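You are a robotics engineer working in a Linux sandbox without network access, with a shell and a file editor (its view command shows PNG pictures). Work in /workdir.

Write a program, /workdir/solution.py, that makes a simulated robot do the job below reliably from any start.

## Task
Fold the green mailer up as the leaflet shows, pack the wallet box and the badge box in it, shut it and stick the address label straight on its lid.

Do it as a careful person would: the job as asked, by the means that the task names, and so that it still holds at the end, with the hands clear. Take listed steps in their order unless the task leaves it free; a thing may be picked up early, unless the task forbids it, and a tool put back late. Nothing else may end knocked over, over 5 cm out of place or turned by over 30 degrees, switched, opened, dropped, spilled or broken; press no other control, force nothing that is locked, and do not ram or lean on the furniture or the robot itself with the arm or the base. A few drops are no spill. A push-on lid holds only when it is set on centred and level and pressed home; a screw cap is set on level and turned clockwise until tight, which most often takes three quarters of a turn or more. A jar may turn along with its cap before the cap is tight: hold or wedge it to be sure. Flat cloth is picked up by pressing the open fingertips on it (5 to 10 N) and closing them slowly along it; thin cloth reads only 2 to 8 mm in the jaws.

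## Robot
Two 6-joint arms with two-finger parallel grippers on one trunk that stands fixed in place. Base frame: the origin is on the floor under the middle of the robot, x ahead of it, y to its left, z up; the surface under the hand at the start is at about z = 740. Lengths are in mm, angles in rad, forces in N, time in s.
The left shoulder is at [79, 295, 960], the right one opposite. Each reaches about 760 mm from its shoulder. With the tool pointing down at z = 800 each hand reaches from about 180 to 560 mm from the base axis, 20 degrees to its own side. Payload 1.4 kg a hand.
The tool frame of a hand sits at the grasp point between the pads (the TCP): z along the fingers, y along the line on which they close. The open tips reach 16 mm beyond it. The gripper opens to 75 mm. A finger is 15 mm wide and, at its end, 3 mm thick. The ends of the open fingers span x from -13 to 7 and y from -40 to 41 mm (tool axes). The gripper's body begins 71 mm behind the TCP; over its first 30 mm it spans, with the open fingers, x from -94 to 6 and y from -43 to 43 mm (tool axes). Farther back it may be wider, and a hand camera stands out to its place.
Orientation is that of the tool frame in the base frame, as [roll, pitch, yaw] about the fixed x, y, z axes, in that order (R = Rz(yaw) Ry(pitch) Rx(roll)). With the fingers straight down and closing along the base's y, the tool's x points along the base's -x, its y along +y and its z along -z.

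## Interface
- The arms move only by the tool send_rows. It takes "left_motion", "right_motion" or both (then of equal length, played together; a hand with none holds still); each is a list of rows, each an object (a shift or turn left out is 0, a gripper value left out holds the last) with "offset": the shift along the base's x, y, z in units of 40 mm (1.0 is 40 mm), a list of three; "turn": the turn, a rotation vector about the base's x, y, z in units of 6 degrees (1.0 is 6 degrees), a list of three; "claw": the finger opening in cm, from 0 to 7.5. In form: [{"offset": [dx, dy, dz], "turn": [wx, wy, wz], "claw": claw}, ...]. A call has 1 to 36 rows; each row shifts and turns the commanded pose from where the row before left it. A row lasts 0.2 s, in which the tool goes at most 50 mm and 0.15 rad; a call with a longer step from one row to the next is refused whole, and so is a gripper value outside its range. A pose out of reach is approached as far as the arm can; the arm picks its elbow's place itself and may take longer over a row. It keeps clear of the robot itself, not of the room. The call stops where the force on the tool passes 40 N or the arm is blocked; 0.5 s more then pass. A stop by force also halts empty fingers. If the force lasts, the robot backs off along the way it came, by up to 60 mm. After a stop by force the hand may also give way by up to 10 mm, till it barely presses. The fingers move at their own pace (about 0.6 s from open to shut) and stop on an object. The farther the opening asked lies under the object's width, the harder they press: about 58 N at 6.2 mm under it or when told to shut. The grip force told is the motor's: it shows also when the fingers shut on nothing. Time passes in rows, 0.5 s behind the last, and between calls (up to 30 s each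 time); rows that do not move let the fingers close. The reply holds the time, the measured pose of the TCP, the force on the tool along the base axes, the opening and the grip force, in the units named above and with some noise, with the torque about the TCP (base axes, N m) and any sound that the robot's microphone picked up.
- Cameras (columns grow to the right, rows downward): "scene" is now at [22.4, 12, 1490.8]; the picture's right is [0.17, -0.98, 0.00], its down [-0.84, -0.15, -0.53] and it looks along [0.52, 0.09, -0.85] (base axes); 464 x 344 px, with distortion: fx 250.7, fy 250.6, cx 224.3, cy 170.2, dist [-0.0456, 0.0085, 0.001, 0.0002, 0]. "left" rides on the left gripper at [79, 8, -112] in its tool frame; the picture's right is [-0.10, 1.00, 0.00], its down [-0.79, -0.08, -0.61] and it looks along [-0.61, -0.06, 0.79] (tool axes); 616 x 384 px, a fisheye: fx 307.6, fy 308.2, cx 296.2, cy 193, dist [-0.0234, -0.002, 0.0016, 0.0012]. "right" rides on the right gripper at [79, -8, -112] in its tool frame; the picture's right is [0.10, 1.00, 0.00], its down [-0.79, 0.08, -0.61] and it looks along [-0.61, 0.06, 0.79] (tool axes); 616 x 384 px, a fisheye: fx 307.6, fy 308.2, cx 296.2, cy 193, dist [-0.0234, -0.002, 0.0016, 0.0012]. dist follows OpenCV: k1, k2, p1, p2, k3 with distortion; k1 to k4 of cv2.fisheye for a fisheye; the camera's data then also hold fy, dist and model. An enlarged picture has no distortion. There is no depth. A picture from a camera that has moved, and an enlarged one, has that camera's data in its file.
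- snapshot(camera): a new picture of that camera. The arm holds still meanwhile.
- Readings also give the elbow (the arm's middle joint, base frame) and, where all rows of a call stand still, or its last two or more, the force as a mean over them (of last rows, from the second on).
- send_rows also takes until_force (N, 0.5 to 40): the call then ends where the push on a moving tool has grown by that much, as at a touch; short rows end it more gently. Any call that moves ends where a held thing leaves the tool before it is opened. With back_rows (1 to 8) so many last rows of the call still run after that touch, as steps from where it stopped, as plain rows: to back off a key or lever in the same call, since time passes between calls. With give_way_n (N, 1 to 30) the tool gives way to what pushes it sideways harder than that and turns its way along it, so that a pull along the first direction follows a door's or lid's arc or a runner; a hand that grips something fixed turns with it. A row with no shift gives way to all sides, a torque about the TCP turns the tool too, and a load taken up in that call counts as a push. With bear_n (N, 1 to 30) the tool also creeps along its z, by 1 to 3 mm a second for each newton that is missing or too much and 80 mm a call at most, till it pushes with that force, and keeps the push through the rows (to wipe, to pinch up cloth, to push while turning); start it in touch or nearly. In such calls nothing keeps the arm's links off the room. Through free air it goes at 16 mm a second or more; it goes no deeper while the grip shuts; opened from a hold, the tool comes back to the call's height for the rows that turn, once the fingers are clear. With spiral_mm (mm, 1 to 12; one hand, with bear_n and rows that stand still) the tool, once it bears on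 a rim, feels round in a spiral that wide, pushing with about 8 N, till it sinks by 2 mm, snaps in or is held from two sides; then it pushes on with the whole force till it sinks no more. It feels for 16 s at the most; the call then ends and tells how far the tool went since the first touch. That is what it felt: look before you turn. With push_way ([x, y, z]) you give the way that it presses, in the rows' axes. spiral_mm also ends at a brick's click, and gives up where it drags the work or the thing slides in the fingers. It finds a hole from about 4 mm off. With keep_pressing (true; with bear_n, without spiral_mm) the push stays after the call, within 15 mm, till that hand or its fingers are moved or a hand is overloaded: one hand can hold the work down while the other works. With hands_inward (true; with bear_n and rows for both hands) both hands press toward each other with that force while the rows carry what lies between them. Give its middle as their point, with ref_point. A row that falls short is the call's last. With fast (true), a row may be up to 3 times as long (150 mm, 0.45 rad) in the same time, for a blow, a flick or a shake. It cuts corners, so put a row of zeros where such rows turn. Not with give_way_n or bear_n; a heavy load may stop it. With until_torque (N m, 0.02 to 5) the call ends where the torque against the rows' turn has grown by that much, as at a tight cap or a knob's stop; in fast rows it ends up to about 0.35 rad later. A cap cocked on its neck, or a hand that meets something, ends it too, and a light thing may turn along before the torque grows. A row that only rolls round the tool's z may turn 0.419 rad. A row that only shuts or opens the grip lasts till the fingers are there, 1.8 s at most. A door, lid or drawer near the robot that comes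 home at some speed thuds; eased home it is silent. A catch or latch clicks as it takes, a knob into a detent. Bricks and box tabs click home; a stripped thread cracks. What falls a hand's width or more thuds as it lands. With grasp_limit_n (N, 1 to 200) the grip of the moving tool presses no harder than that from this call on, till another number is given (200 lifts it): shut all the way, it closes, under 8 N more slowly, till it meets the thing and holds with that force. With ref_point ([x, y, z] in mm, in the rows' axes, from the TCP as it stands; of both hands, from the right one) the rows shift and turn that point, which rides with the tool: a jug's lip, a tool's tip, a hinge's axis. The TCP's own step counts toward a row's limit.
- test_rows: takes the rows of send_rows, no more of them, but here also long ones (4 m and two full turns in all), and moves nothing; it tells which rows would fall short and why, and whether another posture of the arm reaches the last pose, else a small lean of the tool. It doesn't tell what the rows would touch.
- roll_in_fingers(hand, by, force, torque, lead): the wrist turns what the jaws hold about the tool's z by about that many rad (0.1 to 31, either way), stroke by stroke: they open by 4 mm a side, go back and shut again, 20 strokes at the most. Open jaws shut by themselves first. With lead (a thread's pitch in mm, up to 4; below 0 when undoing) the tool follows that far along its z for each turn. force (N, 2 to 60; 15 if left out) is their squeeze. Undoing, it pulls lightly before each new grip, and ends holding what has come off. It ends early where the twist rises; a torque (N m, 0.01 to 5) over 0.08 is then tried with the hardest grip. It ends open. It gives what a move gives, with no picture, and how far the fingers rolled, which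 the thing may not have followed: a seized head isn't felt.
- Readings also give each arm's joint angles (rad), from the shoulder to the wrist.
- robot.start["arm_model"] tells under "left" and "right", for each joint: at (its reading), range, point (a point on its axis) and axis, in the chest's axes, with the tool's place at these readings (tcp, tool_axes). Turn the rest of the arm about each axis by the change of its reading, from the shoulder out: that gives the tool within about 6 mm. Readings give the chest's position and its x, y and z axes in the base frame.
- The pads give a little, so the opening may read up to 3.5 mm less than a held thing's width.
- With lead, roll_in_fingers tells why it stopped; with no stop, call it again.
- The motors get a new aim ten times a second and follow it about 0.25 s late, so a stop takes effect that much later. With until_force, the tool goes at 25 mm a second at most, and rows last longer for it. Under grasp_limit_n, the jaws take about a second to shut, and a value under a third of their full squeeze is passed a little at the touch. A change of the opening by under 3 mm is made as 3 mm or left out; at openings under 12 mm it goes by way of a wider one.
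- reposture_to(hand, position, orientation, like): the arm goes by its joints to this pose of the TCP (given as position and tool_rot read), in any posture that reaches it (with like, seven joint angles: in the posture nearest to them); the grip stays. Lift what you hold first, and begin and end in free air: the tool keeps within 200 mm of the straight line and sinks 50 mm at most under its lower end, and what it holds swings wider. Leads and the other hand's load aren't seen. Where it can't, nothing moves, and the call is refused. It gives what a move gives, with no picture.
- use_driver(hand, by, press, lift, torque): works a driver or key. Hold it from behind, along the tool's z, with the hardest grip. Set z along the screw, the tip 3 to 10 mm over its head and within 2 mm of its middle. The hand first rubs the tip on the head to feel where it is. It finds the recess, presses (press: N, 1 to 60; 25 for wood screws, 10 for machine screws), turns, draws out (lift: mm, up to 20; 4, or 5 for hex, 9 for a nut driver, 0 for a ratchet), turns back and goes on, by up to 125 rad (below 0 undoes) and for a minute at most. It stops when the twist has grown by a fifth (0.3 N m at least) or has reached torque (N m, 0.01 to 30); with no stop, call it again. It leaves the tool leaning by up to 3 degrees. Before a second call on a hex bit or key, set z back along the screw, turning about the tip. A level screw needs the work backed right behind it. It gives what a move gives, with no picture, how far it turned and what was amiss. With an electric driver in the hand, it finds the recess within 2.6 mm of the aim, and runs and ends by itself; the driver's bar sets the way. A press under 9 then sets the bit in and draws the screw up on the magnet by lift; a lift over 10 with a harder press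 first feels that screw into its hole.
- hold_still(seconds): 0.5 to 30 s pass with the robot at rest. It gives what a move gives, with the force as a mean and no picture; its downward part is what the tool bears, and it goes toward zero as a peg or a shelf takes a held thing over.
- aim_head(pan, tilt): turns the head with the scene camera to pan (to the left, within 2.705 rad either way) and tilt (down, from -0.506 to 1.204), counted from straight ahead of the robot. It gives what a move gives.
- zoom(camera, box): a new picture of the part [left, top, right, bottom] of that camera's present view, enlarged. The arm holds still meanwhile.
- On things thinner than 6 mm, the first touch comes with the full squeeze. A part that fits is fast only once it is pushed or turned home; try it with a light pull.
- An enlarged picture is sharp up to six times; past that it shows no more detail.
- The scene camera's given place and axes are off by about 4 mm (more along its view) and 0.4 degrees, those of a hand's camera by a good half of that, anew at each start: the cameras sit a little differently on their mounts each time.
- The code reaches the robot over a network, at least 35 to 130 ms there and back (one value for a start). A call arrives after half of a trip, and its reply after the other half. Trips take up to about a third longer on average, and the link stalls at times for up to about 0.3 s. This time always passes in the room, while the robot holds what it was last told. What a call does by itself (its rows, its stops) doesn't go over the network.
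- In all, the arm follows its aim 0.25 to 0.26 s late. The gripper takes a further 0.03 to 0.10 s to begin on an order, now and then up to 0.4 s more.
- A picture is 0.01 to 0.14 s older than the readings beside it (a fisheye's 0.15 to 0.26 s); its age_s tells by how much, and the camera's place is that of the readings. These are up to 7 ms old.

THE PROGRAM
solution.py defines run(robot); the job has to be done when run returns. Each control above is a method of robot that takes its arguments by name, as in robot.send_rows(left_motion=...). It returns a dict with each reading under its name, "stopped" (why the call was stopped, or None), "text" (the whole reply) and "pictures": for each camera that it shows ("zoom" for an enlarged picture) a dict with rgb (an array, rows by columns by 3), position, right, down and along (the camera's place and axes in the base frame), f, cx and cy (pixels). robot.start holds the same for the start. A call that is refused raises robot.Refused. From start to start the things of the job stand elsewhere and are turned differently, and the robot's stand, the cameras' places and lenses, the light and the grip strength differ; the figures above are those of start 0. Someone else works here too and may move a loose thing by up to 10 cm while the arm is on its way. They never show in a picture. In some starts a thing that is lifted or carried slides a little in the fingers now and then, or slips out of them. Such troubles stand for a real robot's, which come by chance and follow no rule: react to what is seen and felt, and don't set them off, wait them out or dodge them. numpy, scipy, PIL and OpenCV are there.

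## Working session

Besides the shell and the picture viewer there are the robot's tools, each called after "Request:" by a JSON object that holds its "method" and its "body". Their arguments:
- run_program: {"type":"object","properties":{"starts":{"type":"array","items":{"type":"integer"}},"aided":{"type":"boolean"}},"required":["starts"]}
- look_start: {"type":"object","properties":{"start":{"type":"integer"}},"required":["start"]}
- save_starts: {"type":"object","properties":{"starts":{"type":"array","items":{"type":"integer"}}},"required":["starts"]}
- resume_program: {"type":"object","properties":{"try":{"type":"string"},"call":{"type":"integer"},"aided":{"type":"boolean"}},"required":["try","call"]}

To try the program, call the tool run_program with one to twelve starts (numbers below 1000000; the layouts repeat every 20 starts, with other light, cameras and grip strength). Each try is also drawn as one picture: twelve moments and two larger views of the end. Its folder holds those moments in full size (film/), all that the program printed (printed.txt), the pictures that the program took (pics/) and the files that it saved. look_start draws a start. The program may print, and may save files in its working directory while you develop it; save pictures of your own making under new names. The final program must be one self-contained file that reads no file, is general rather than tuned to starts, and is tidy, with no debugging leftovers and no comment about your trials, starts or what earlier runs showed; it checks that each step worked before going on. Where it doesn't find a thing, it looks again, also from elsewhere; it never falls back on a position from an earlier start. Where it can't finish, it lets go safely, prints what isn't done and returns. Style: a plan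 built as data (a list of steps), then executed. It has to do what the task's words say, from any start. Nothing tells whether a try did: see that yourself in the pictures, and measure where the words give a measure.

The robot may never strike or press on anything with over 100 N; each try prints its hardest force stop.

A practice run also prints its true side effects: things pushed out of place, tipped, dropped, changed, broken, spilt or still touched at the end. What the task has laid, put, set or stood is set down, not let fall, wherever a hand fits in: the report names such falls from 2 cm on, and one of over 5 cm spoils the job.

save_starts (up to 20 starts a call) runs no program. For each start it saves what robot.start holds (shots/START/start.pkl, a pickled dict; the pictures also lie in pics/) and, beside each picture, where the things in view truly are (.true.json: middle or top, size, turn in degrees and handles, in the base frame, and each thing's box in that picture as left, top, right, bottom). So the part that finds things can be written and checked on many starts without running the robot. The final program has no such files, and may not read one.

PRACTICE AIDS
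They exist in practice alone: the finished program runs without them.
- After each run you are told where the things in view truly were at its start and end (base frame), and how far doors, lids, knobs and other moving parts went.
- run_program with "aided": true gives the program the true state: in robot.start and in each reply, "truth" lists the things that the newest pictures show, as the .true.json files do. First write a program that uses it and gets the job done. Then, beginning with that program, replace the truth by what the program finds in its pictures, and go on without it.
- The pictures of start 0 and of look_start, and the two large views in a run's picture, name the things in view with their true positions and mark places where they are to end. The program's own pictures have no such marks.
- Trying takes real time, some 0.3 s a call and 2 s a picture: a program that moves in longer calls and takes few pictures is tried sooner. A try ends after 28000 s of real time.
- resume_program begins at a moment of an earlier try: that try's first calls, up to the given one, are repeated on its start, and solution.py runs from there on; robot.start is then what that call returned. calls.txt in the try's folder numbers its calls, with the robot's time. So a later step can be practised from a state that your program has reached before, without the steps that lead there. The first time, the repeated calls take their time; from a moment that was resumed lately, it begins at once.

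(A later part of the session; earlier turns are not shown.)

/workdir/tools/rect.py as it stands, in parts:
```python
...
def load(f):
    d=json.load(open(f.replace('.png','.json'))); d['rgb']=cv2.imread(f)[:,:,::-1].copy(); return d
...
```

```bash
cd /workdir
cat > dev/a_core.py <<'E'
import numpy as np
import cv2
from scipy.spatial.transform import Rotation

SIDES = ("left", "right")
TABLE = 740.0
TIP = np.array([-1.0, 0.0, 16.0])


class Trouble(Exception):
    """A step could not be done or did not work."""


# ---------------------------------------------------------------- poses

def unit(v):
    v = np.asarray(v, float)
    return v / np.linalg.norm(v)


def spin(axis, angle):
    """Rotation matrix about a unit axis (rad)."""
    x, y, z = axis
    k = np.array([[0, -z, y], [z, 0, -x], [-y, x, 0]])
    return np.eye(3) + np.sin(angle) * k + (1 - np.cos(angle)) * k @ k


def from_vector(v):
    size = np.linalg.norm(v)
    return spin(np.asarray(v) / size, size) if size > 1e-12 else np.eye(3)


def to_vector(rot):
    return cv2.Rodrigues(np.ascontiguousarray(rot))[0].ravel() if np.trace(rot) < 2.9 else \
        np.array([rot[2, 1] - rot[1, 2], rot[0, 2] - rot[2, 0], rot[1, 0] - rot[0, 1]]) \
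        * (0.5 + (3 - np.trace(rot)) / 12)


def pose(place=(0, 0, 0), rot=None):
    t = np.eye(4)
    t[:3, 3] = place
    if rot is not None:
        t[:3, :3] = rot
    return t


def about(point, axis, degrees):
    """The motion that turns about a line."""
    rot = spin(unit(axis), np.radians(degrees))
    return pose(point - rot @ np.asarray(point, float), rot)


def flat(x, y, yaw, z=TABLE):
    return pose((x, y, z), spin((0, 0, 1), np.radians(yaw)))


def yaw_of(t):
    return np.degrees(np.arctan2(t[1, 0], t[0, 0]))


def wrap(degrees, period=360.0):
    return (degrees + period / 2) % period - period / 2


def inv(t):
    return pose(-t[:3, :3].T @ t[:3, 3], t[:3, :3].T)


def carry(t, points):
    return np.asarray(points, float) @ t[:3, :3].T + t[:3, 3]


def gap(a, b):
    """Shift and turn that take pose a to pose b."""
    return np.r_[b[:3, 3] - a[:3, 3], to_vector(b[:3, :3] @ a[:3, :3].T)]


def nudged(t, d):
    return pose(t[:3, 3] + d[:3], from_vector(d[3:]) @ t[:3, :3])


def hand(tip, along=(0, 0, -1), face=(-1, 0, 0)):
    """Tool pose from its shut fingertips, the way they point and the way the camera side faces."""
    z = unit(along)
    x = unit(np.asarray(face, float) - np.dot(face, z) * z)
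    rot = np.column_stack([x, np.cross(z, x), z])
    return pose(np.asarray(tip, float) - rot @ TIP, rot)


def raised(t, height):
    return pose((0, 0, height)) @ t


# ---------------------------------------------------------------- one arm

class Arm:
    """Kinematics of one arm, with what is known of its joint errors and friction."""

    JOINTS = [0, 1, 3, 4, 5, 6]
    STIFFNESS = np.array([80, 80, 80, 10, 10, 10]) * 1000.0
    PLAY = np.radians([0.2, 0.02, 0.02, 0.12, 0.15, 0.25])
    # Joint offsets, give under gravity, camera mount shift and turn.
    USUAL = np.r_[np.radians([0, -0.8, 0.4, 0, 0, 0, 0.09, 0.03, 0.4, 0.4]), np.zeros(6)]
    SPREAD = np.r_[np.radians([2, 1.5, 1.5, 3, 2, 3, 0.04, 0.04, 0.25, 0.25]), [1.3] * 3, np.radians([0.2] * 3)]

    def __init__(self, start, side):
        model, chest = start["arm_model"][side], np.array(start["chest position"])
        self.side = side
        self.sign = 1 if side == "left" else -1
        self.zero = np.array(model["at"])[self.JOINTS]
        self.limits = np.array(model["range"])[self.JOINTS]
        self.points = np.array(model["point"])[self.JOINTS] + chest
        self.axes = np.array([unit(a) for a in np.array(model["axis"])[self.JOINTS]])
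        self.home = pose(model["tcp"] + chest, Rotation.from_matrix(np.transpose(model["tool_axes"])).as_matrix())
        self.errors = self.USUAL.copy()
        self.lag = np.radians([[0.35, 0.85, 0.75, 0.8, 0.65, 0.4]] * 2)
        self.way = np.zeros(6)
        self.slack = np.zeros(6)
        self.load = np.zeros(6)
        self.read(start)
        self.command = self.reading
        self.aim = self.tool()
        self.aim_q = self.true_joints(self.q)
        self.mount = inv(self.reading) @ View(start["pictures"][side]).pose

    def read(self, reply):
        rot = Rotation.from_euler("xyz", reply[self.side + "_tool_rot"]).as_matrix()
        self.reading = pose(reply[self.side + "_position"], rot)
        self.q = self.solve(self.reading, np.array(reply[self.side + "_joint angles"])[self.JOINTS])[0]
        self.width = reply[self.side + "_width"]
        self.force = np.array(reply[self.side + "_contact_force"])

    def chain(self, q):
        """The tool's pose, and a point and the direction of each joint's axis."""
        rot, shift = np.eye(3), np.zeros(3)
        points, axes = np.empty((6, 3)), np.empty((6, 3))
        for i in range(6):
            points[i], axes[i] = rot @ self.points[i] + shift, rot @ self.axes[i]
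            rot = rot @ spin(self.axes[i], q[i] - self.zero[i])
            shift = points[i] - rot @ self.points[i]
        return pose(shift, rot) @ self.home, points, axes

    def jacobian(self, q):
        tool, points, axes = self.chain(q)
        return tool, np.vstack([np.cross(axes, tool[:3, 3] - points).T, axes.T])

    def solve(self, target, q=None):
        """Joint angles for a tool pose, and how far (rad) they stay from their ends."""
        if q is None:
            away = target[:2, 3] - self.points[0, :2]
            q = [np.arctan2(away[1], away[0]) * self.axes[0, 2], 0.4, 1.7, 0.8, 1.57, 0.0]
        q, scale = np.array(q, float), np.array([1, 1, 1, 200, 200, 200])
        for _ in range(40):
            tool, jac = self.jacobian(q)
            miss, jac = gap(tool, target) * scale, jac * scale[:, None]
            if np.linalg.norm(miss) < 0.02:
                return q, np.minimum(q - self.limits[:, 0], self.limits[:, 1] - q).min()
            step = np.linalg.solve(jac.T @ jac + 10 * np.eye(6), jac.T @ miss)
            q += step * min(1, 0.5 / np.abs(step).max())
        return q, -9.0

    def weight(self, q):
        """Rough gravity torque on each joint (N m)."""
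        tool, points, axes = self.chain(q)
        masses = np.array([1.3, 1.0, 0.45, 0.4, 0.7])[:, None]
        middles = np.vstack([(points[1:4] + points[2:5]) / 2, points[5], carry(tool, (-35, 0, -95))])
        levers = [((middles[max(j - 1, 0):] - points[j]) * masses[max(j - 1, 0):]).sum(0) for j in range(6)]
        return (axes * np.cross(levers, (0, 0, -0.00981))).sum(1)

    def true_joints(self, q, slack=None, errors=None):
        errors = self.errors if errors is None else errors
        slack = self.slack if slack is None else slack
        return q + errors[:6] + np.r_[0, errors[6:10], 0] * self.weight(q) - self.PLAY * slack

    def tool(self):
        """Where the tool truly is."""
        return self.chain(self.true_joints(self.q))[0]

    def tip(self):
        return carry(self.tool(), TIP)

    def lens(self, errors=None):
        """The camera's pose in the tool frame."""
        return nudged(self.mount, (self.errors if errors is None else errors)[10:])

    def miss(self):
        """From where the fingertips are to where they are wanted."""
        return carry(self.aim, TIP) - self.tip()

    def push(self):
        """The force that the fingertips exert, from how far the joints are wound up."""
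        wound = self.solve(self.command, self.q)[0] - self.q
        wound -= np.clip(wound, -self.lag[0], self.lag[1]) * 0.7
        tool, points, axes = self.chain(self.q)
        levers = np.cross(axes, carry(tool, TIP) - points)
        return np.linalg.lstsq(levers / self.STIFFNESS[:, None], wound, rcond=None)[0]

    def row(self, target, force):
        """The row that takes the tool to a true pose, allowing for friction, play and a wanted push."""
        q, room = self.solve(target, self.aim_q)
        if room < -1:
            raise Trouble(f"the {self.side} hand can't reach {np.round(target[:3, 3])}")
        self.way = np.clip(self.way + (q - self.aim_q) / np.radians(0.15), -1, 1)
        self.slack = np.clip(self.slack + (q - self.aim_q) / np.radians(0.2), -1, 1)
        self.aim, self.aim_q = target, q
        motors = 2 * q - self.true_joints(q)
        motors += self.way * np.where(self.way > 0, self.lag[1], self.lag[0]) + self.load
        if force is not None:
            _, points, axes = self.chain(q)
            motors += np.cross(axes, carry(target, TIP) - points) @ force / self.STIFFNESS
        motors = np.clip(motors, self.limits[:, 0] + 0.02, self.limits[:, 1] - 0.02)
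        step = gap(self.command, self.chain(motors)[0])
        step /= max(1, np.linalg.norm(step[:3]) / 49, np.linalg.norm(step[3:]) / 0.148)
        self.command = nudged(self.command, step)
        return {"offset": (step[:3] / 40).tolist(), "turn": (np.degrees(step[3:]) / 6).tolist()}

    def learn_friction(self):
        """After a move through free air: note how far each joint trails."""
        trail = self.solve(self.command, self.q)[0] - self.q - self.load
        for j in np.flatnonzero(np.abs(self.way) == 1):
            k = int(self.way[j] > 0)
            self.lag[k, j] += 0.3 * (np.clip(trail[j] * self.way[j], 0, 0.03) - self.lag[k, j])

    def restart(self):
        """Plan on from where the tool is."""
        self.aim_q = self.true_joints(self.q)
        self.aim = self.chain(self.aim_q)[0]
        self.load = np.zeros(6)


# ---------------------------------------------------------------- pictures

class View:
    """A picture with its camera."""

    def __init__(self, picture):
        self.rgb = np.asarray(picture["rgb"])
        axes = np.column_stack([picture["right"], picture["down"], picture["along"]])
        self.pose = pose(picture["position"], Rotation.from_matrix(axes).as_matrix())
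        self.focal = np.array([picture["f"], picture.get("fy", picture["f"])], float)
        self.centre = np.array([picture["cx"], picture["cy"]], float)
        self.model, self.dist = picture.get("model"), picture.get("dist")
        self.hidden = np.zeros(self.rgb.shape[:2], np.uint8)

    def project(self, points, camera=None):
        q = carry(inv(self.pose if camera is None else camera), points)
        d = self.dist
        if self.model == "fisheye":
            r = np.hypot(q[..., 0], q[..., 1]) + 1e-9
            t = np.minimum(np.arctan2(r, q[..., 2]), 1.6)
            xy = q[..., :2] * (t * (1 + d[0] * t**2 + d[1] * t**4 + d[2] * t**6 + d[3] * t**8) / r)[..., None]
        else:
            xy = q[..., :2] / np.maximum(q[..., 2:], 1.0)
            if self.model == "radial":
                x, y = xy[..., 0], xy[..., 1]
                r2 = x * x + y * y
                k = 1 + d[0] * r2 + d[1] * r2**2 + d[4] * r2**3
                xy = np.stack([x * k + 2 * d[2] * x * y + d[3] * (r2 + 2 * x * x),
                               y * k + d[2] * (r2 + 2 * y * y) + 2 * d[3] * x * y], -1)
        return xy * self.focal + self.centre

    def colours(self, blur=0.7):
        """The picture as floats, with what the hands hide blanked out."""
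        image = cv2.GaussianBlur(self.rgb.astype(np.float32), (0, 0), blur)
        image[self.hidden > 0] = np.nan
        return image

    def from_above(self, frame, xs, ys, z=0.0):
        """The picture laid out on a plane of a frame; rows follow ys and columns xs."""
        x, y = np.meshgrid(xs, ys)
        return sample(self.colours(), self.project(carry(frame, np.stack([x, y, 0 * x + z], -1))))


def sample(image, at):
    at = np.clip(at, -9, 9999).astype(np.float32)
    return cv2.remap(image, at[..., 0], at[..., 1], cv2.INTER_LINEAR,
                     borderMode=cv2.BORDER_CONSTANT, borderValue=(np.nan,) * 4)


def greenness(image):
    return (image[..., 1] - image[..., 0]) / (image.sum(-1) + 30)


# ---------------------------------------------------------------- both arms

class Rig:
    """Moves the arms along true poses and takes pictures."""

    def __init__(self, robot):
        self.robot = robot
        self.arms = {side: Arm(robot.start, side) for side in SIDES}
        self.heard = ""
        self.scene_error = np.eye(4)

    def note(self, reply):
        for arm in self.arms.values():
            if arm.side + "_position" in reply:
                arm.read(reply)
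        self.heard += "".join(line for line in reply["text"].lower().splitlines() if "click" in line)
        return reply

    def rows_to(self, arm, targets, step):
        """Split a path through the targets into poses one row apart."""
        poses, last = [], arm.aim
        for target in targets:
            d = gap(pose(TIP).T.T if False else last @ pose(TIP), target @ pose(TIP))
            count = max(1, int(np.ceil(max(np.linalg.norm(d[:3]) / step,
                                           np.linalg.norm(d[3:]) / min(0.11, step / 150)))))
            poses += [nudged(last @ pose(TIP), d * (i + 1) / count) @ pose(-TIP) for i in range(count)]
            last = target
        return poses

    def move(self, paths, step=30.0, claws=None, forces=None, free=False, **options):
        """Take each named hand through its poses, at most step mm a row, both in the same time."""
        claws, forces = claws or {}, forces or {}
        paths = {side: self.rows_to(self.arms[side], path if isinstance(path, list) else [path], step)
                 for side, path in paths.items()}
        count = max(len(path) for path in paths.values())
        for first in range(0, count, 36):
            motions = {}
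            for side, path in paths.items():
                rows = [self.arms[side].row(path[min(i, len(path) - 1)], forces.get(side))
                        for i in range(first, min(first + 36, count))]
                if side in claws:
                    rows[0]["claw"] = claws[side] / 10
                motions[side + "_motion"] = rows
            reply = self.note(self.robot.send_rows(**motions, **options))
            if reply["stopped"] or "out of reach" in reply["text"]:
                for side in paths:
                    self.arms[side].command = self.arms[side].reading
                    self.arms[side].restart()
                raise Trouble("a move was cut short: " + str(reply["stopped"] or "out of reach"))
        if free:
            for side in paths:
                self.arms[side].learn_friction()

    def settle(self, side, within=1.2, tries=3):
        """In free air: bring the fingertips closer to their aim."""
        arm = self.arms[side]
        for _ in range(tries):
            if np.linalg.norm(arm.miss()) < within:
                break
            short = arm.aim_q - arm.true_joints(arm.q)
            turn_back = (np.abs(short) > np.radians(0.12)) & (short * arm.way <= 0)
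            arm.way[turn_back] = np.sign(short[turn_back]) * 0.8
            arm.load = np.where(turn_back, 0, arm.load + short * (short * arm.way > 0))
            self.move({side: arm.aim})

    def look(self, camera):
        view = View(self.note(self.robot.snapshot(camera=camera))["pictures"][camera])
        if camera == "scene":
            view.pose = self.scene_error @ view.pose
        else:
            view.pose = self.arms[camera].tool() @ self.arms[camera].lens()
        return view

    def zoom(self, camera, view, points, margin=6):
        """An enlarged picture of the part of a view that holds the points."""
        at, size = view.project(points), np.array(view.rgb.shape[1::-1], float)
        low, high = at.min(0) - margin, at.max(0) + margin
        half = size * np.clip(((high - low) / size).max(), 1 / 6, 1) / 2
        middle = np.clip((low + high) / 2, half, size - half)
        reply = self.robot.zoom(camera=camera, box=np.r_[middle - half, middle + half].tolist())
        close = View(reply["pictures"]["zoom"])
        if camera == "scene":
            close.pose = self.scene_error @ close.pose
        else:
            arm = self.arms[camera]
            close.pose = arm.tool() @ arm.lens() @ inv(arm.reading @ arm.mount) @ close.pose
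        return close
E
sed -i 's/gap(pose(TIP).T.T if False else last @ pose(TIP), /gap(last @ pose(TIP), /' dev/a_core.py
cat > dev/b_blank.py <<'E'


# ---------------------------------------------------------------- the flat blank

# The mailer's frame lies on the table under the middle of its base: x to the right, y toward the lid.
HALF_OUTLINE = [(10.5, -110.3), (80.3, -110.3), (80.3, -108.5), (102.5, -107), (127.3, -92.7), (127.3, -58),
                (124, -54.5), (124, -52.7), (143, -52.7), (143, -48.7), (206, -45.7), (206, 45.7), (143, 48.7),
                (143, 52.7), (124, 52.7), (124, 54.5), (127.3, 58), (127.3, 92.7), (102.5, 106.7), (80.3, 108.3),
                (80.3, 110.3), (72.5, 113), (85, 116), (97, 124), (110, 138), (121.7, 155), (121.7, 185.3),
                (72.5, 202.7), (72.5, 210), (67.5, 210), (67.5, 242), (66, 249.7), (61.6, 256.1), (55.2, 260.5),
                (47.5, 262)]
OUTLINE = np.array(HALF_OUTLINE + [(-x, y) for x, y in HALF_OUTLINE[::-1]] + [(-7.4, -102.9), (0, -99.8), (7.4, -102.9)])
CARD = 3.0


def rim(outline, step=4.0, z=CARD):
    """Points along an anticlockwise outline, and the outward direction at each."""
    points, outward = [], []
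    for a, b in zip(outline, np.roll(outline, -1, 0)):
        length = np.linalg.norm(b - a)
        if length > 6:
            for t in np.linspace(2, length - 2, int(length / step)) / length:
                points.append([*(a + t * (b - a)), z])
                outward.append([(b - a)[1] / length, (a - b)[0] / length, 0])
    return np.array(points), np.array(outward)


def card_and_table(view):
    """Soft masks of green card and of bare table."""
    image = view.colours()
    green = np.nan_to_num(greenness(image), nan=0.03)
    masks = green > 0.05, (green < 0.015) & (np.nan_to_num(image.sum(-1)) > 150)
    return [cv2.GaussianBlur(m.astype(np.float32), (0, 0), 1.5) for m in masks]


def spot_blank(view):
    """The rough pose of the flat blank, by sliding and turning its shape over the green on the table."""
    cell = 4.0
    xs, ys = np.arange(-100, 1000, cell), np.arange(-750, 750, cell)
    green = greenness(view.from_above(pose((0, 0, TABLE)), xs, ys))
    votes = np.where(green > 0.05, 1.0, np.where(green < 0.0, -0.7, 0.0)).astype(np.float32)
    best = (0.0, None)
    for yaw in range(-180, 180, 3):
        shape = np.zeros((151, 151), np.uint8)
        corners = OUTLINE @ flat(0, 0, yaw)[:2, :2].T / cell + 75
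        cv2.fillPoly(shape, [np.round(corners).astype(np.int32)], 1)
        stamp = shape - 0.7 * (cv2.dilate(shape, np.ones((7, 7))) - shape)
        _, score, _, (col, row) = cv2.minMaxLoc(cv2.matchTemplate(votes, stamp.astype(np.float32), cv2.TM_CCORR))
        if score / shape.sum() > best[0]:
            best = (score / shape.sum(), flat(xs[col + 75], ys[row + 75], yaw))
    return best[1] if best[0] > 0.55 else None


def across(view, camera, points, outward):
    """Where rim points fall in a picture, and the outward direction across the rim there."""
    at = view.project(points, camera)
    along = view.project(points + np.cross((0, 0, 1), outward), camera) - at
    normal = np.column_stack([along[:, 1], -along[:, 0]]) / (np.linalg.norm(along, axis=1)[:, None] + 1e-9)
    return at, normal * np.sign(((view.project(points + outward, camera) - at) * normal).sum(1))[:, None]


def sight_blank(view, blank, slop):
    """The camera's pose in the flat blank's frame and its covariance, from the blank's outline.

    slop is how far (degrees) the camera may point from where the view has it."""
    points, outward = rim(OUTLINE)
    card, table = card_and_table(view)
    image = view.colours()
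    shade = np.ascontiguousarray(image[..., 1] - image[..., 0])
    guess = inv(blank) @ view.pose

    def agreement(camera):
        inner = sample(card, view.project((points - 5 * outward)[None, ::3], camera))
        return np.nansum(inner * sample(table, view.project((points + 5 * outward)[None, ::3], camera)))

    turns = np.radians(np.arange(-slop, slop + 0.1, 1.0))
    camera = max((guess @ pose(rot=from_vector((a, b, c))) for a in turns for b in turns for c in turns[::2]),
                 key=agreement)
    trust = np.diag([0.003] * 3 + [100] * 3)
    for reach in (14, 10, 7, 5, 3, 3, 3):
        at, normal = across(view, camera, points, outward)
        offsets = np.arange(-reach - 3, reach + 3.01, 0.25)
        lines = at[:, None] + offsets[None, :, None] * normal[:, None]
        profile = sample(shade, lines)
        fall = np.nan_to_num(profile[:, 8:-16] - profile[:, 16:-8])
        fall *= (sample(card, lines)[:, :-24] > 0.6) & (sample(table, lines)[:, 24:] > 0.6)
        peak = fall.argmax(1)
        found = (fall.max(1) > 6) & (peak > 0) & (peak < fall.shape[1] - 1)
        seen = offsets[12:-12][peak]
        probes = np.diag([0.1] * 3 + [0.0005] * 3)
        jac = np.column_stack([((view.project(points, nudged(camera, d)) - at) * normal).sum(1) / d.max()
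                               for d in probes])
        step = np.zeros(6)
        for _ in range(8):
            weights = found / (1 + ((seen - jac @ step) / (reach / 5)) ** 2)
            information = jac.T @ (jac * weights[:, None]) + trust
            step = np.linalg.solve(information, jac.T @ (weights * seen) - trust @ gap(guess, camera))
        camera = nudged(camera, step)
    agreeing = found & (np.abs(seen - jac @ step) < 1.2)
    if agreeing.sum() < 70 or agreeing.sum() < 0.7 * found.sum():
        return None
    return camera, np.linalg.inv(information) * 1.5


class Calibration:
    """Finds the arms' joint errors, the cameras' mounts and the blank's pose from sightings of the blank."""

    WOBBLE = np.radians([0.1, 0.08, 0.08, 0.18, 0.15, 0.2])

    def __init__(self, rig, blank):
        self.rig, self.blank, self.sightings = rig, blank, []

    def add(self, side, view):
        arm = self.rig.arms[side]
        first = sum(s[0] is arm for s in self.sightings) < 2
        sighting = sight_blank(view, self.blank, 8 if first else 3)
        if sighting is not None:
            self.sightings.append((arm, arm.q.copy(), arm.slack.copy(), *sighting))
            self.solve()
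        return sighting is not None

    def solve(self):
        arms = list(self.rig.arms.values())
        size = len(Arm.USUAL)
        start = np.r_[self.blank[:2, 3], yaw_of(self.blank), TABLE]
        usual, spread = np.r_[Arm.USUAL, Arm.USUAL, start], np.r_[Arm.SPREAD, Arm.SPREAD, 10, 10, 2, 1]
        x = np.r_[arms[0].errors, arms[1].errors, start]

        def camera(x, arm, q, slack):
            errors = x[size * arms.index(arm):][:size]
            return inv(flat(*x[-4:])) @ arm.chain(arm.true_joints(q, slack, errors))[0] @ arm.lens(errors)

        for _ in range(2):
            information, pull = np.diag(spread ** -2.0), (usual - x) / spread**2
            for arm, q, slack, seen, covariance in self.sightings:
                now, jac = camera(x, arm, q, slack), np.zeros((6, len(x)))
                own = size * arms.index(arm)
                for i in [*range(own, own + size), -4, -3, -2, -1]:
                    probe = np.eye(len(x))[i] * spread[i] * 0.01
                    jac[:, i] = gap(now, camera(x + probe, arm, q, slack)) / probe[i]
                wobble = jac[:, own:own + 6] * self.WOBBLE
                weight = np.linalg.inv(covariance + wobble @ wobble.T + np.diag([0.2] * 3 + [1e-6] * 3))
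                information += jac.T @ weight @ jac
                pull += jac.T @ weight @ gap(now, seen)
            x += np.linalg.solve(information, pull)
        self.blank = flat(*x[-4:])
        for i, arm in enumerate(arms):
            arm.errors = x[size * i:][:size]
            arm.restart()
E
cat > dev/dbg.py <<'E'


# ---------------------------------------------------------------- development only
import sys, pickle, time, traceback
np.set_printoptions(precision=1, suppress=True, linewidth=200)
LOG = open('log.txt', 'w', buffering=1)
def log(*a):
    print(*a, file=LOG)
class Spy:
    def __init__(s, robot, calls=0):
        s._r = robot; s.start = robot.start; s.Refused = robot.Refused; s.calls = calls; s.truth = {}; s.last = {}
        s.eat(robot.start)
    def eat(s, r):
        for t in r.get('truth') or []: s.truth[t['name'].replace('green mailer ', '')] = dict(t, call=s.calls)
        s.last = r
    def __getattr__(s, name):
        f = getattr(s._r, name)
        def g(**kw):
            r = f(**kw); s.calls += 1; s.eat(r)
            extra = [l for l in r['text'].split('\n') if any(w in l for w in ('sound', 'heard', 'click', 'reach', 'stopped', 'thud', 'left the'))]
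            if extra: log('   !', s.calls, extra)
            return r
        return g
    def angles(s):
        short = lambda n: ''.join(w[0] for w in n.split()).upper() if n != 'left outer wall' or True else n
        out = ' '.join(f"{short(n)}={t['now']:.0f}" for n, t in sorted(s.truth.items()) if 'now' in t and t['call'] == s.calls and abs(t['now']) > 0.5)
        m = s.truth.get('green mailer')
        return out + (f" M={m['centre']} {m['yaw']} t{m['tilt']}" if m else '')
def state(rig, side, tag='', frame=None):
    a = rig.arms[side]; F = np.eye(4) if frame is None else inv(frame); R = F[:3, :3]
    log(f'[{rig.robot.calls}]', tag, side[0], 'tip', carry(F, a.tip()), 'miss', R @ a.miss(), 'push', R @ a.push(), f'w{a.width:.0f}', rig.robot.angles())
def save(name, **things):
    rig = things['rig']; robot = rig.robot; rig.robot = None
    pickle.dump(dict(things, calls=robot.calls), open(name + '.pkl', 'wb')); rig.robot = robot
    log('saved', name, 'at call', robot.calls)
class Unp(pickle.Unpickler):
    def find_class(s, mod, name):
        return globals()[name] if name in ('Rig', 'Arm', 'View', 'Calibration', 'Mailer', 'Job', 'Box', 'Label') and name in globals() else super().find_class(mod, name)
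def restore(robot, path):
    d = Unp(open('/workdir/runs/' + path + '.pkl', 'rb')).load()
    d['rig'].robot = Spy(robot, d['calls'])
    return d
def keep(view, name):
    cv2.imwrite(name + '.png', view.rgb[:, :, ::-1])
    pickle.dump({k: v for k, v in view.__dict__.items()}, open(name + '.view', 'wb'))
E
cat > dev/e4.py <<'E'
def park(side):
    s=1 if side=='left' else -1
    return hand((290,s*410,950))
def tour(arm, blank):
    """Poses from which the hand's camera sees the blank."""
    out=[]
    middle=carry(blank,(0,40,0))
    base=np.degrees(np.arctan2(*(middle-arm.points[0])[1::-1]))
    for turn,steep,dist in ((0,62,270),(-70,55,230),(-35,85,240),(35,45,230),(80,70,230),(30,88,210),(0,45,200)):
        for shift in (0,40,80,120):
            a=np.radians(base+turn*arm.sign); e=np.radians(steep)
            look=np.array([np.cos(a)*np.cos(e),np.sin(a)*np.cos(e),-np.sin(e)])
            target=middle+unit((arm.points[0]-middle)*[1,1,0])*shift
            ee=e+np.radians(24)
            along=np.array([np.cos(a)*np.cos(ee),np.sin(a)*np.cos(ee),-np.sin(ee)])
            t=hand((0,0,0),along,(-np.cos(a)*np.sin(ee),-np.sin(a)*np.sin(ee),-np.cos(ee)))
            t[:3,3]+=target-look*dist-(t@arm.mount)[:3,3]
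            t[2,3]+=max(0,TABLE+60-carry(t,TIP)[2])
            q,room=arm.solve(t)
            if room>0.15 and t[0,3]>220: out.append(t); break
    return out
def run(robot):
    rig=Rig(Spy(robot)); t0=time.process_time()
    rig.move({s:park(s) for s in SIDES},claws={s:0 for s in SIDES},free=True)
    rig.note(rig.robot.aim_head(pan=0.1,tilt=1.0))
    scene=rig.look('scene'); blank=spot_blank(scene); log(blank[:3,3],yaw_of(blank),rig.robot.angles(),time.process_time()-t0)
    cal=Calibration(rig,blank)
    for side in SIDES:
        arm=rig.arms[side]
        for t in tour(arm,cal.blank):
            rig.move({side:t},step=40,free=True); state(rig,side,'tour')
            v=rig.look(side); before=v.pose; ok=cal.add(side,v)
            log(ok, 'innov',gap(before,cal.blank@cal.sightings[-1][3])*[1,1,1,57,57,57],'blank',cal.blank[:3,3],round(yaw_of(cal.blank),1),np.degrees(arm.errors[:6]),arm.errors[10:13],round(time.process_time()-t0,1))
        rig.move({side:[raised(arm.aim,40),park(side)]},step=40,free=True); state(rig,side,'park')
        log('lag',np.degrees(arm.lag))
    blank=cal.blank
    close=rig.zoom('scene',scene,carry(blank,rim(OUTLINE)[0]))
    cam,_=sight_blank(close,blank,2); rig.scene_error=blank@cam@inv(close.pose)
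    log('scene',gap(close.pose,blank@cam)*[1,1,1,57,57,57])
    save('cal',rig=rig,blank=blank)
    # finger shape
    arm=rig.arms['right']; eye=(rig.scene_error@scene.pose)[:3,3]
    tip=np.array([400,-60,860.]); d=unit(tip-eye); z=unit(np.cross(d,[-1,0,0])); z*=np.sign(z[1])
    for k,(face,claw) in enumerate(((-d,0),(-d,75),(np.cross(d,z)*np.sign(np.cross(d,z)[0])*-1,0))):
        t=hand(tip+z*45,z,face); log(arm.solve(t))
        try:
            rig.move({'right':t},claws={'right':claw},free=True); state(rig,'right'); rig.settle('right'); state(rig,'right'); arm.load*=0
        except Trouble as e: log(e)
        v=rig.look('scene'); c=rig.zoom('scene',v,carry(arm.tool(),[(0,0,20),(0,0,-130),(-90,50,-71),(80,-50,-100)])); c.tool=arm.tool(); keep(c,f'finger{k}')
        c=rig.zoom('scene',v,carry(arm.tool(),[(0,0,20),(0,0,-30)])); c.tool=arm.tool(); keep(c,f'tip{k}')
E
cat > tools/build.sh <<'E'
#!/bin/bash
cd /workdir/dev; cat "$@" > ../solution.py; cd ..; python3 -m py_compile solution.py && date
E
chmod +x tools/build.sh; tools/build.sh a_core.py b_blank.py dbg.py e4.py
cat > /tmp/t.py <<'E'
import os; os.chdir('/tmp')
exec(open('/workdir/solution.py').read())
import json
for s in (14,2,7,8,19):
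    st=pickle.load(open(f'/workdir/shots/{s}/start.pkl','rb'))
    t=time.time(); b=spot_blank(View(st['pictures']['scene'])); print(s,None if b is None else (b[:3,3],yaw_of(b)),time.time()-t)
    if b is None: continue
    for side in SIDES:
        a=Arm(st,side); T=tour(a,b); print(len(T)); 
        if s==14:
            for t in T: print(t[:3,3],np.degrees(a.solve(t)[0]))
        t=time.time(); r=sight_blank(View(st['pictures'][side]),b,8); print(r and gap(View(st['pictures'][side]).pose,b@r[0])*[1,1,1,57,57,57],time.time()-t)
E
python3 /tmp/t.py
```

```text
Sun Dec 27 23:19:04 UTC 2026
14 (array([404.,  58., 740.]), np.float64(-90.0)) 0.13702893257141113
7
[406.2  72.2 872.4] [33.2 41.  72.8 62.2 90.1  1. ]
[442.9  91.4 833.8] [ 30.   41.6  80.2  54.8  79.5 -71.9]
[341.9 102.3 847.4] [ 41.9  46.5  75.9  74.9  98.  -24.1]
[396.2  47.6 826.7] [ 38.6  32.3  98.4  33.2 103.7  39.4]
[445.2  47.3 839. ] [26.6 51.5 63.4 66.2 86.1 74.3]
[366.7 112.9 816.4] [25.  56.3 66.6 77.5 81.7 21.3]
[416.8  65.6 814.6] [ 33.3  33.  100.9  25.1  90.4   1.1]
[ 8.  16.7 -4.5  0.9 -2.5 -2. ] 0.2419729232788086
5
[380.8   9.7 872.3] [43.9 49.7 57.7 68.6 90.1  0.9]
[449.4  25.5 833.8] [ 41.1  62.5  41.8  72.2  79.5 -71.6]
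[395.5  59.  826.8] [ 48.3  47.3  72.6  43.8 103.4  38.4]
[414.1  40.9 838.9] [37.7 61.8 44.1 75.2 86.1 74.6]
[419.2  45.5 814.6] [43.9 47.7 75.3 36.  90.3  0.9]
[ 1.8 -4.3  4.6 -1.4  2.6  1.8] 0.24599480628967285
2 (array([ 256., -154.,  740.]), np.float64(-81.0)) 0.1295938491821289
5
[ 7.9  2.4 -0.4  2.1  1.2 -2.5] 0.24825072288513184
7
[-9.9 -6.2  0.3  0.9 -2.6 -1. ] 0.2453017234802246
7 (array([316., 206., 740.]), np.float64(-81.0)) 0.1254115104675293
7
[-0.3  8.9 -3.  -2.4 -1.5  2.5] 0.24305462837219238
5
[ 2.  17.4 -5.1 -0.8 -3.  -1.2] 0.250049352645874
8 (array([456., 174., 740.]), np.float64(-57.00000000000001)) 0.12827038764953613
7
[ 4.9 16.2  2.  -0.3 -1.8 -1.3] 0.24125194549560547
3
[ 1.3 16.5  3.2  1.5  0.8 -1.6] 0.24299860000610352
19 (array([264.,  62., 740.]), np.float64(-117.0)) 0.12644171714782715
7
[-1.   7.   3.5 -1.8 -0.  -2.1] 0.23973798751831055
7
[ 8.6 -7.8 -2.1 -1.6  0.1  3.1] 0.2434558868408203
```

Request:
{"method": "run_program", "body": {"starts": [14], "aided": true}}

```text
start 14: the program crashed; ended at 48 s after 30 calls; force stops 0; side effects: none; picture: runs/007_start14/film.png
truly, at the start (base frame, mm): green mailer middle [406.0, 57.0, 741.0], turned -88.0 degrees; wallet box middle [450.0, 349.0, 749.0], turned -94.0 degrees; green mailer inside top [410.0, 58.0, 743.0], turned -88.0 degrees; badge box middle [563.0, 351.0, 748.0], turned -160.0 degrees; address label middle [511.0, -311.0, 815.0], turned -75.0 degrees; green mailer right front ear middle [331.0, -48.0, 741.0], turned to -0.0 degrees (shut 90.0, open 0.0); green mailer front wall middle [326.0, 54.0, 741.0], turned to 0.0 degrees (shut 90.0, open 0.0); green mailer right outer wall middle [410.0, -56.0, 741.0], turned to -0.0 degrees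 (shut 90.0, open 0.0); green mailer right wall top middle [412.0, -88.0, 741.0], turned to -0.0 degrees (shut 90.0, open 0.0); green mailer right inner wall middle [413.0, -120.0, 741.0], turned to -0.0 degrees (shut 90.0, open 0.0); green mailer right back ear middle [490.0, -42.0, 741.0], turned to 0.0 degrees (shut 90.0, open 0.0); green mailer left front ear middle [323.0, 157.0, 741.0], turned to -0.0 degrees (shut 90.0, open 0.0); green mailer back wall middle [487.0, 60.0, 741.0], turned to -0.0 degrees (shut 90.0, open 0.0); green mailer left outer wall middle [402.0, 170.0, 741.0], turned to -0.0 degrees (shut 90.0, open 0.0); green mailer left wall top middle [401.0, 203.0, 741.0], turned to -0.0 degrees (shut 90.0, open 0.0); green mailer right lid wing middle [570.0, -30.0, 741.0], turned to 0.0 degrees (shut 90.0, open 0.0)
truly, at the end (base frame, mm): green mailer middle [406.0, 57.0, 741.0], turned -88.0 degrees; wallet box middle [450.0, 349.0, 749.0], turned -94.0 degrees; green mailer inside top [410.0, 58.0, 743.0], turned -88.0 degrees; badge box middle [563.0, 351.0, 748.0], turned -160.0 degrees; address label middle [511.0, -311.0, 815.0], turned -75.0 degrees; green mailer left inner wall middle [400.0, 235.0, 741.0], turned to -0.0 degrees (shut 90.0, open 0.0); green mailer left wall top middle [401.0, 203.0, 741.0], turned to -0.0 degrees (shut 90.0, open 0.0); label feeder middle [550.0, -301.0, 777.0], turned -75.0 degrees; green mailer left front ear middle [323.0, 157.0, 741.0], turned to -0.0 degrees (shut 90.0, open 0.0); green mailer left outer wall middle [402.0, 170.0, 741.0], turned to -0.0 degrees (shut 90.0, open 0.0); green mailer right inner wall middle [413.0, -120.0, 741.0], turned to -0.0 degrees (shut 90.0, open 0.0);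 green mailer left back ear middle [482.0, 163.0, 741.0], turned to 0.0 degrees (shut 90.0, open 0.0); green mailer right wall top middle [412.0, -88.0, 741.0], turned to -0.0 degrees (shut 90.0, open 0.0); green mailer right front ear middle [331.0, -48.0, 741.0], turned to -0.0 degrees (shut 90.0, open 0.0); green mailer front wall middle [326.0, 54.0, 741.0], turned to 0.0 degrees (shut 90.0, open 0.0); green mailer right outer wall middle [410.0, -56.0, 741.0], turned to -0.0 degrees (shut 90.0, open 0.0)
truly, parts that move: green mailer right front ear turns from 90 (shut) to 0 (open) degrees: -0 at the start, -0 to -0 on the way, -0 at the end; green mailer front wall turns from 90 (shut) to 0 (open) degrees: 0 at the start, 0 to 0 on the way, 0 at the end; green mailer right outer wall turns from 90 (shut) to 0 (open) degrees: -0 at the start, -0 to -0 on the way, -0 at the end; green mailer right wall top turns from 90 (shut) to 0 (open) degrees: -0 at the start, -0 to -0 on the way, -0 at the end; green mailer right inner wall turns from 90 (shut) to 0 (open) degrees: -0 at the start, -0 to -0 on the way, -0 at the end; green mailer right back ear turns from 90 (shut) to 0 (open) degrees: 0 at the start, 0 to 0 on the way, 0 at the end; green mailer left front ear turns from 90 (shut) to 0 (open) degrees: -0 at the start, -0 to -0 on the way, -0 at the end; green mailer back wall turns from 90 (shut) to 0 (open) degrees: -0 at the start, -0 to -0 on the way, -0 at the end
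Traceback (most recent call last):
  File "solution.py", line 604, in run
    save('cal',rig=rig,blank=blank)
    ~~~~^^^^^^^^^^^^^^^^^^^^^^^^^^^
  File "solution.py", line 553, in save
    pickle.dump(dict(things, calls=robot.calls), open(name + '.pkl', 'wb')); rig.robot = robot
    ~~~~~~~~~~~^^^^^^^^^^^^^^^^^^^^^^^^^^^^^^^^^^^^^^^^^^^^^^^^^^^^^^^^^^^^
_pickle.PicklingError: Can't pickle <class '<run_path>.Rig'>: import of module '<run_path>' failed
```

```bash
cd /workdir; cat runs/007_start14/log.txt; tail -5 runs/007_start14/printed.txt
```

```text
[404.  54. 740.] -87.0  M=[406.0, 57.0, 741.0] -88.0 t0 0.172952027
[4] tour l tip [406.2  64.8 860.9] miss [ 1.8  4.6 -4.4] push [ 0.1  0.1 -0.7] w0  M=[406.0, 57.0, 741.0] -88.0 t0
True innov [ 1.1 -8.4 -2.7 -1.9 -2.2  0.8] blank [412.5  52.5 740. ] -87.5 [ 0.5 -1.1  0.4 -2.4 -0.2  1.3] [ 0.1 -0.1  0.1] 0.5
[6] tour l tip [440.5  87.5 816.1] miss [ 1.7 -1.9  2.2] push [-0.2 -0.1 -0.7] w0  M=[406.0, 57.0, 741.0] -88.0 t0
True innov [ 4.4  1.7 -0.1 -0.4 -0.3 -0.4] blank [414.3  53.7 740. ] -88.0 [ 0.2 -0.9 -0.1 -2.3 -0.4  0.6] [ 0.8  0.  -0. ] 0.8
[8] tour l tip [341.7 104.7 832.7] miss [-1.3 -0.  -0.8] push [-0.   0.3 -0.1] w0  M=[406.0, 57.0, 741.0] -88.0 t0
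True innov [ 1.4 -0.5 -1.4 -0.  -0.1 -0.2] blank [414.9  53.5 740.1] -87.8 [ 0.2 -0.8 -0.3 -2.4 -0.4  0.5] [ 0.4  0.3 -0.3] 0.9
[10] tour l tip [400.9  46.  812.1] miss [1.9 0.1 0.1] push [0.1 0.1 0.4] w0  M=[406.0, 57.0, 741.0] -88.0 t0
True innov [ 0.9  0.3 -0.4  0.3  0.2 -0.3] blank [414.9  53.8 740.3] -87.8 [ 0.1 -0.5 -0.6 -2.1 -0.4  0.4] [ 0.5 -0.3  0.5] 1.0
[12] tour l tip [445.8  46.2 823. ] miss [-0.7 -0.9 -0. ] push [-0.2 -0.1 -0.2] w0  M=[406.0, 57.0, 741.0] -88.0 t0
True innov [-0.5  1.5  1.7 -0.2 -0.2 -0.2] blank [415.4  54.3 740.4] -88.0 [ 0.  -0.4 -0.6 -2.  -0.4  0.1] [0.5 0.1 0.8] 1.1
[14] tour l tip [361.8 110.9 800.9] miss [0.  0.6 0.2] push [-0.5  0.2 -0.6] w0  M=[406.0, 57.0, 741.0] -88.0 t0
True innov [-1.   0.5  1.1 -0.2 -0.6  0.1] blank [414.2  55.6 740.5] -88.1 [-0.  -0.7 -0.2 -2.2 -0.4 -0. ] [0.8 0.1 1.1] 1.3
[16] tour l tip [423.   59.5 798.7] miss [-0.6  0.7  1.3] push [0.  0.1 0.9] w0  M=[406.0, 57.0, 741.0] -88.0 t0
True innov [-0.6 -0.1  0.3  0.4 -0.1 -0.2] blank [414.1  56.  740.5] -88.3 [-0.1 -0.8 -0.  -2.2 -0.4 -0.2] [ 0.8 -0.1  1.1] 1.4
[18] park l tip [287.7 408.8 946.2] miss [2.3 1.2 3.8] push [0.1 0.1 2.4] w0  M=[406.0, 57.0, 741.0] -88.0 t0
lag [[0.3 0.9 0.7 0.7 0.6 0.5]
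 [0.2 0.7 0.5 0.7 0.6 0.5]]
[19] tour r tip [392.3  10.3 858.2] miss [-0.5  0.9 -1.3] push [-0.1 -0.2 -0.5] w0  M=[406.0, 57.0, 741.0] -88.0 t0
True innov [ 13.9 -20.3   4.5  -0.8   1.7   2.4] blank [407.4  47.4 740.5] -89.8 [-2.3 -0.7  0.1  2.  -0.8 -4.7] [-0.2 -0.2 -0.1] 1.9
[21] tour r tip [458.8  28.3 820.4] miss [-1.4  0.  -1.6] push [-0.2 -0.  -0.6] w0  M=[406.0, 57.0, 741.0] -88.0 t0
True innov [-1.2 -1.6  1.7 -0.3  0.4 -0.1] blank [406.6  46.4 740.6] -90.0 [-2.4 -1.   0.7  2.1 -0.7 -4.5] [-0.5  0.3 -0. ] 2.3
[23] tour r tip [407.6  55.1 806. ] miss [4.6 4.7 6.7] push [-0.2 -0.2  0.9] w0  M=[406.0, 57.0, 741.0] -88.0 t0
True innov [-0.7  1.1 -0.  -0.3  0.4 -0.2] blank [406.5  46.  740.6] -90.0 [-2.4 -0.7  0.3  2.4 -0.8 -4.4] [ 0.   0.6 -0.1] 2.5
[25] tour r tip [424.3  39.1 824.4] miss [-0.5  1.5 -1. ] push [-0.4 -0.1 -0.3] w0  M=[406.0, 57.0, 741.0] -88.0 t0
True innov [-0.9  0.7  0.8  0.1 -0.2 -0.1] blank [407.5  46.8 740.6] -89.8 [-2.3 -0.3 -0.6  2.9 -0.8 -4.5] [ 0.3 -0.2  0.3] 2.7
[27] tour r tip [433.9  48.7 796.5] miss [0.2 0.8 3.5] push [-0.1  0.1  1.1] w0  M=[406.0, 57.0, 741.0] -88.0 t0
True innov [ 0.4  0.  -1.1  0.1  0.2 -0. ] blank [407.3  47.  740.8] -89.8 [-2.3 -0.1 -0.8  3.  -0.8 -4.5] [ 0.5 -0.4  0.6] 2.9
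[29] park r tip [ 288.9 -409.6  949.8] miss [ 1.1 -0.4  0.2] push [-0.1 -0.1  0.2] w0  M=[406.0, 57.0, 741.0] -88.0 t0
lag [[0.3 1.  1.1 0.9 0.6 0.4]
 [0.3 1.1 0.7 0.9 0.4 0.4]]
scene [ 3.2  4.   0.8  0.2  0.  -1.8]
    ~~~~^^^^^^^^^^^^^^^^^^^^^^^^^^^
  File "solution.py", line 553, in save
    pickle.dump(dict(things, calls=robot.calls), open(name + '.pkl', 'wb')); rig.robot = robot
    ~~~~~~~~~~~^^^^^^^^^^^^^^^^^^^^^^^^^^^^^^^^^^^^^^^^^^^^^^^^^^^^^^^^^^^^
_pickle.PicklingError: Can't pickle <class '<run_path>.Rig'>: import of module '<run_path>' failed
```

```bash
cd /workdir; python3 - <<'E'
import re
s=open('dev/dbg.py').read()
a=s.index("def save(name"); b=s.index("def restore")
s=s[:a]+'''import types
_m = types.ModuleType('sol'); sys.modules['sol'] = _m
def _register():
    for k, v in list(globals().items()):
        if isinstance(v, type) and v.__module__ in (__name__, 'sol', 'builtins') and k not in ('Spy',) and not k.startswith('_'):
            try: v.__module__ = 'sol'; setattr(_m, k, v)
            except TypeError: pass
def save(name, **things):
    _register()
    rig = things['rig']; robot = rig.robot; rig.robot = None
    pickle.dump(dict(things, calls=robot.calls), open(name + '.pkl', 'wb')); rig.robot = robot
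    log('saved', name, 'at call', robot.calls)
'''+s[b:].replace("    d = Unp(open('/workdir/runs/' + path + '.pkl', 'rb')).load()","    _register()\n    d = pickle.load(open('/workdir/runs/' + path + '.pkl', 'rb'))")
open('dev/dbg.py','w').write(s)
s=open('dev/b_blank.py').read()
s=s.replace("""        self.rig, self.blank, self.sightings = rig, blank, []
""","""        self.rig, self.blank, self.sightings = rig, blank, []
        self.first_seen = np.r_[blank[:2, 3], yaw_of(blank), TABLE]
""").replace("""        usual, spread = np.r_[Arm.USUAL, Arm.USUAL, start], np.r_[Arm.SPREAD, Arm.SPREAD, 10, 10, 2, 1]
        x = np.r_[arms[0].errors, arms[1].errors, start]
""","""        usual = np.r_[Arm.USUAL, Arm.USUAL, self.first_seen]
        spread = np.r_[Arm.SPREAD, Arm.SPREAD, 4, 4, 0.3, 0.2]
        x = usual.copy()
""").replace("""        start = np.r_[self.blank[:2, 3], yaw_of(self.blank), TABLE]
""","").replace("for _ in range(2):\n            information, pull","for _ in range(3):\n            information, pull")
s=s.replace('''class Calibration:''','''def level(t):
    """The pose on the table that is nearest to t."""
    return flat(t[0, 3], t[1, 3], yaw_of(t))


class Calibration:''')
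open('dev/b_blank.py','w').write(s)
s=open('dev/e4.py').read()
s=s.replace("""    cal=Calibration(rig,blank)
""","""    close=rig.zoom('scene',scene,carry(blank,rim(OUTLINE)[0]))
    cam,_=sight_blank(close,blank,2); blank=level(close.pose@inv(cam)); log(blank[:3,3],yaw_of(blank),(close.pose@inv(cam))[:3,2:])
    cal=Calibration(rig,blank)
""").replace("""    close=rig.zoom('scene',scene,carry(blank,rim(OUTLINE)[0]))
    cam,_=sight_blank(close,blank,2); rig.scene""","    rig.scene")
open('dev/e4.py','w').write(s)
E
tools/build.sh a_core.py b_blank.py dbg.py e4.py
```

```text
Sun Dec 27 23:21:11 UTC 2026
```

Request:
{"method": "run_program", "body": {"starts": [14], "aided": true}}

```text
start 14: the program ran to its end; ended at 63 s after 49 calls; force stops 0; side effects: none; picture: runs/008_start14/film.png
truly, at the start (base frame, mm): green mailer middle [406.0, 57.0, 741.0], turned -88.0 degrees; wallet box middle [450.0, 349.0, 749.0], turned -94.0 degrees; green mailer inside top [410.0, 58.0, 743.0], turned -88.0 degrees; badge box middle [563.0, 351.0, 748.0], turned -160.0 degrees; address label middle [511.0, -311.0, 815.0], turned -75.0 degrees; green mailer right front ear middle [331.0, -48.0, 741.0], turned to -0.0 degrees (shut 90.0, open 0.0); green mailer front wall middle [326.0, 54.0, 741.0], turned to 0.0 degrees (shut 90.0, open 0.0); green mailer right outer wall middle [410.0, -56.0, 741.0], turned to -0.0 degrees (shut 90.0, open 0.0); green mailer right wall top middle [412.0, -88.0, 741.0], turned to -0.0 degrees (shut 90.0, open 0.0); green mailer right inner wall middle [413.0, -120.0, 741.0], turned to -0.0 degrees (shut 90.0, open 0.0); green mailer right back ear middle [490.0, -42.0, 741.0], turned to 0.0 degrees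 (shut 90.0, open 0.0); green mailer left front ear middle [323.0, 157.0, 741.0], turned to -0.0 degrees (shut 90.0, open 0.0); green mailer back wall middle [487.0, 60.0, 741.0], turned to -0.0 degrees (shut 90.0, open 0.0); green mailer left outer wall middle [402.0, 170.0, 741.0], turned to -0.0 degrees (shut 90.0, open 0.0); green mailer left wall top middle [401.0, 203.0, 741.0], turned to -0.0 degrees (shut 90.0, open 0.0); green mailer right lid wing middle [570.0, -30.0, 741.0], turned to 0.0 degrees (shut 90.0, open 0.0)
truly, at the end (base frame, mm): green mailer middle [407.0, 59.0, 742.0], turned -88.0 degrees; wallet box middle [450.0, 349.0, 749.0], turned -94.0 degrees; green mailer inside top [411.0, 59.0, 743.0], turned -88.0 degrees; badge box middle [563.0, 351.0, 748.0], turned -160.0 degrees; address label middle [511.0, -311.0, 815.0], turned -75.0 degrees; green mailer right outer wall middle [411.0, -54.0, 742.0], turned to -0.0 degrees (shut 90.0, open 0.0); green mailer right wall top middle [413.0, -87.0, 741.0], turned to 0.0 degrees (shut 90.0, open 0.0); green mailer right front ear middle [331.0, -47.0, 742.0], turned to -0.0 degrees (shut 90.0, open 0.0); green mailer right back ear middle [490.0, -40.0, 742.0], turned to 0.0 degrees (shut 90.0, open 0.0); green mailer right inner wall middle [414.0, -119.0, 742.0], turned to 0.3 degrees (shut 90.0, open 0.0); green mailer front wall middle [326.0, 55.0, 742.0], turned to 0.0 degrees (shut 90.0, open 0.0); green mailer back wall middle [488.0, 62.0, 742.0], turned to -0.0 degrees (shut 90.0, open 0.0); green mailer right lid wing middle [571.0, -28.0, 742.0], turned to 0.0 degrees (shut 90.0, open 0.0); green mailer lid middle [567.0, 65.0, 742.0], turned to 0.0 degrees (shut 90.0, open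 0.0); green mailer left outer wall middle [402.0, 172.0, 742.0], turned to 0.0 degrees (shut 90.0, open 0.0); green mailer left front ear middle [323.0, 158.0, 742.0], turned to 0.0 degrees (shut 90.0, open 0.0)
truly, parts that move: green mailer right front ear turns from 90 (shut) to 0 (open) degrees: -0 at the start, -0 to -0 on the way, -0 at the end; green mailer front wall turns from 90 (shut) to 0 (open) degrees: 0 at the start, 0 to 0 on the way, 0 at the end; green mailer right outer wall turns from 90 (shut) to 0 (open) degrees: -0 at the start, -0 to -0 on the way, -0 at the end; green mailer right wall top turns from 90 (shut) to 0 (open) degrees: -0 at the start, -0 to -0 on the way, 0 at the end; green mailer right inner wall turns from 90 (shut) to 0 (open) degrees: -0 at the start, -0 to 0.3 on the way, 0.3 at the end; green mailer right back ear turns from 90 (shut) to 0 (open) degrees: 0 at the start, 0 to 0 on the way, 0 at the end; green mailer left front ear turns from 90 (shut) to 0 (open) degrees: -0 at the start, -0 to -0 on the way, 0 at the end; green mailer back wall turns from 90 (shut) to 0 (open) degrees: -0 at the start, -0 to -0 on the way, -0 at the end
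```

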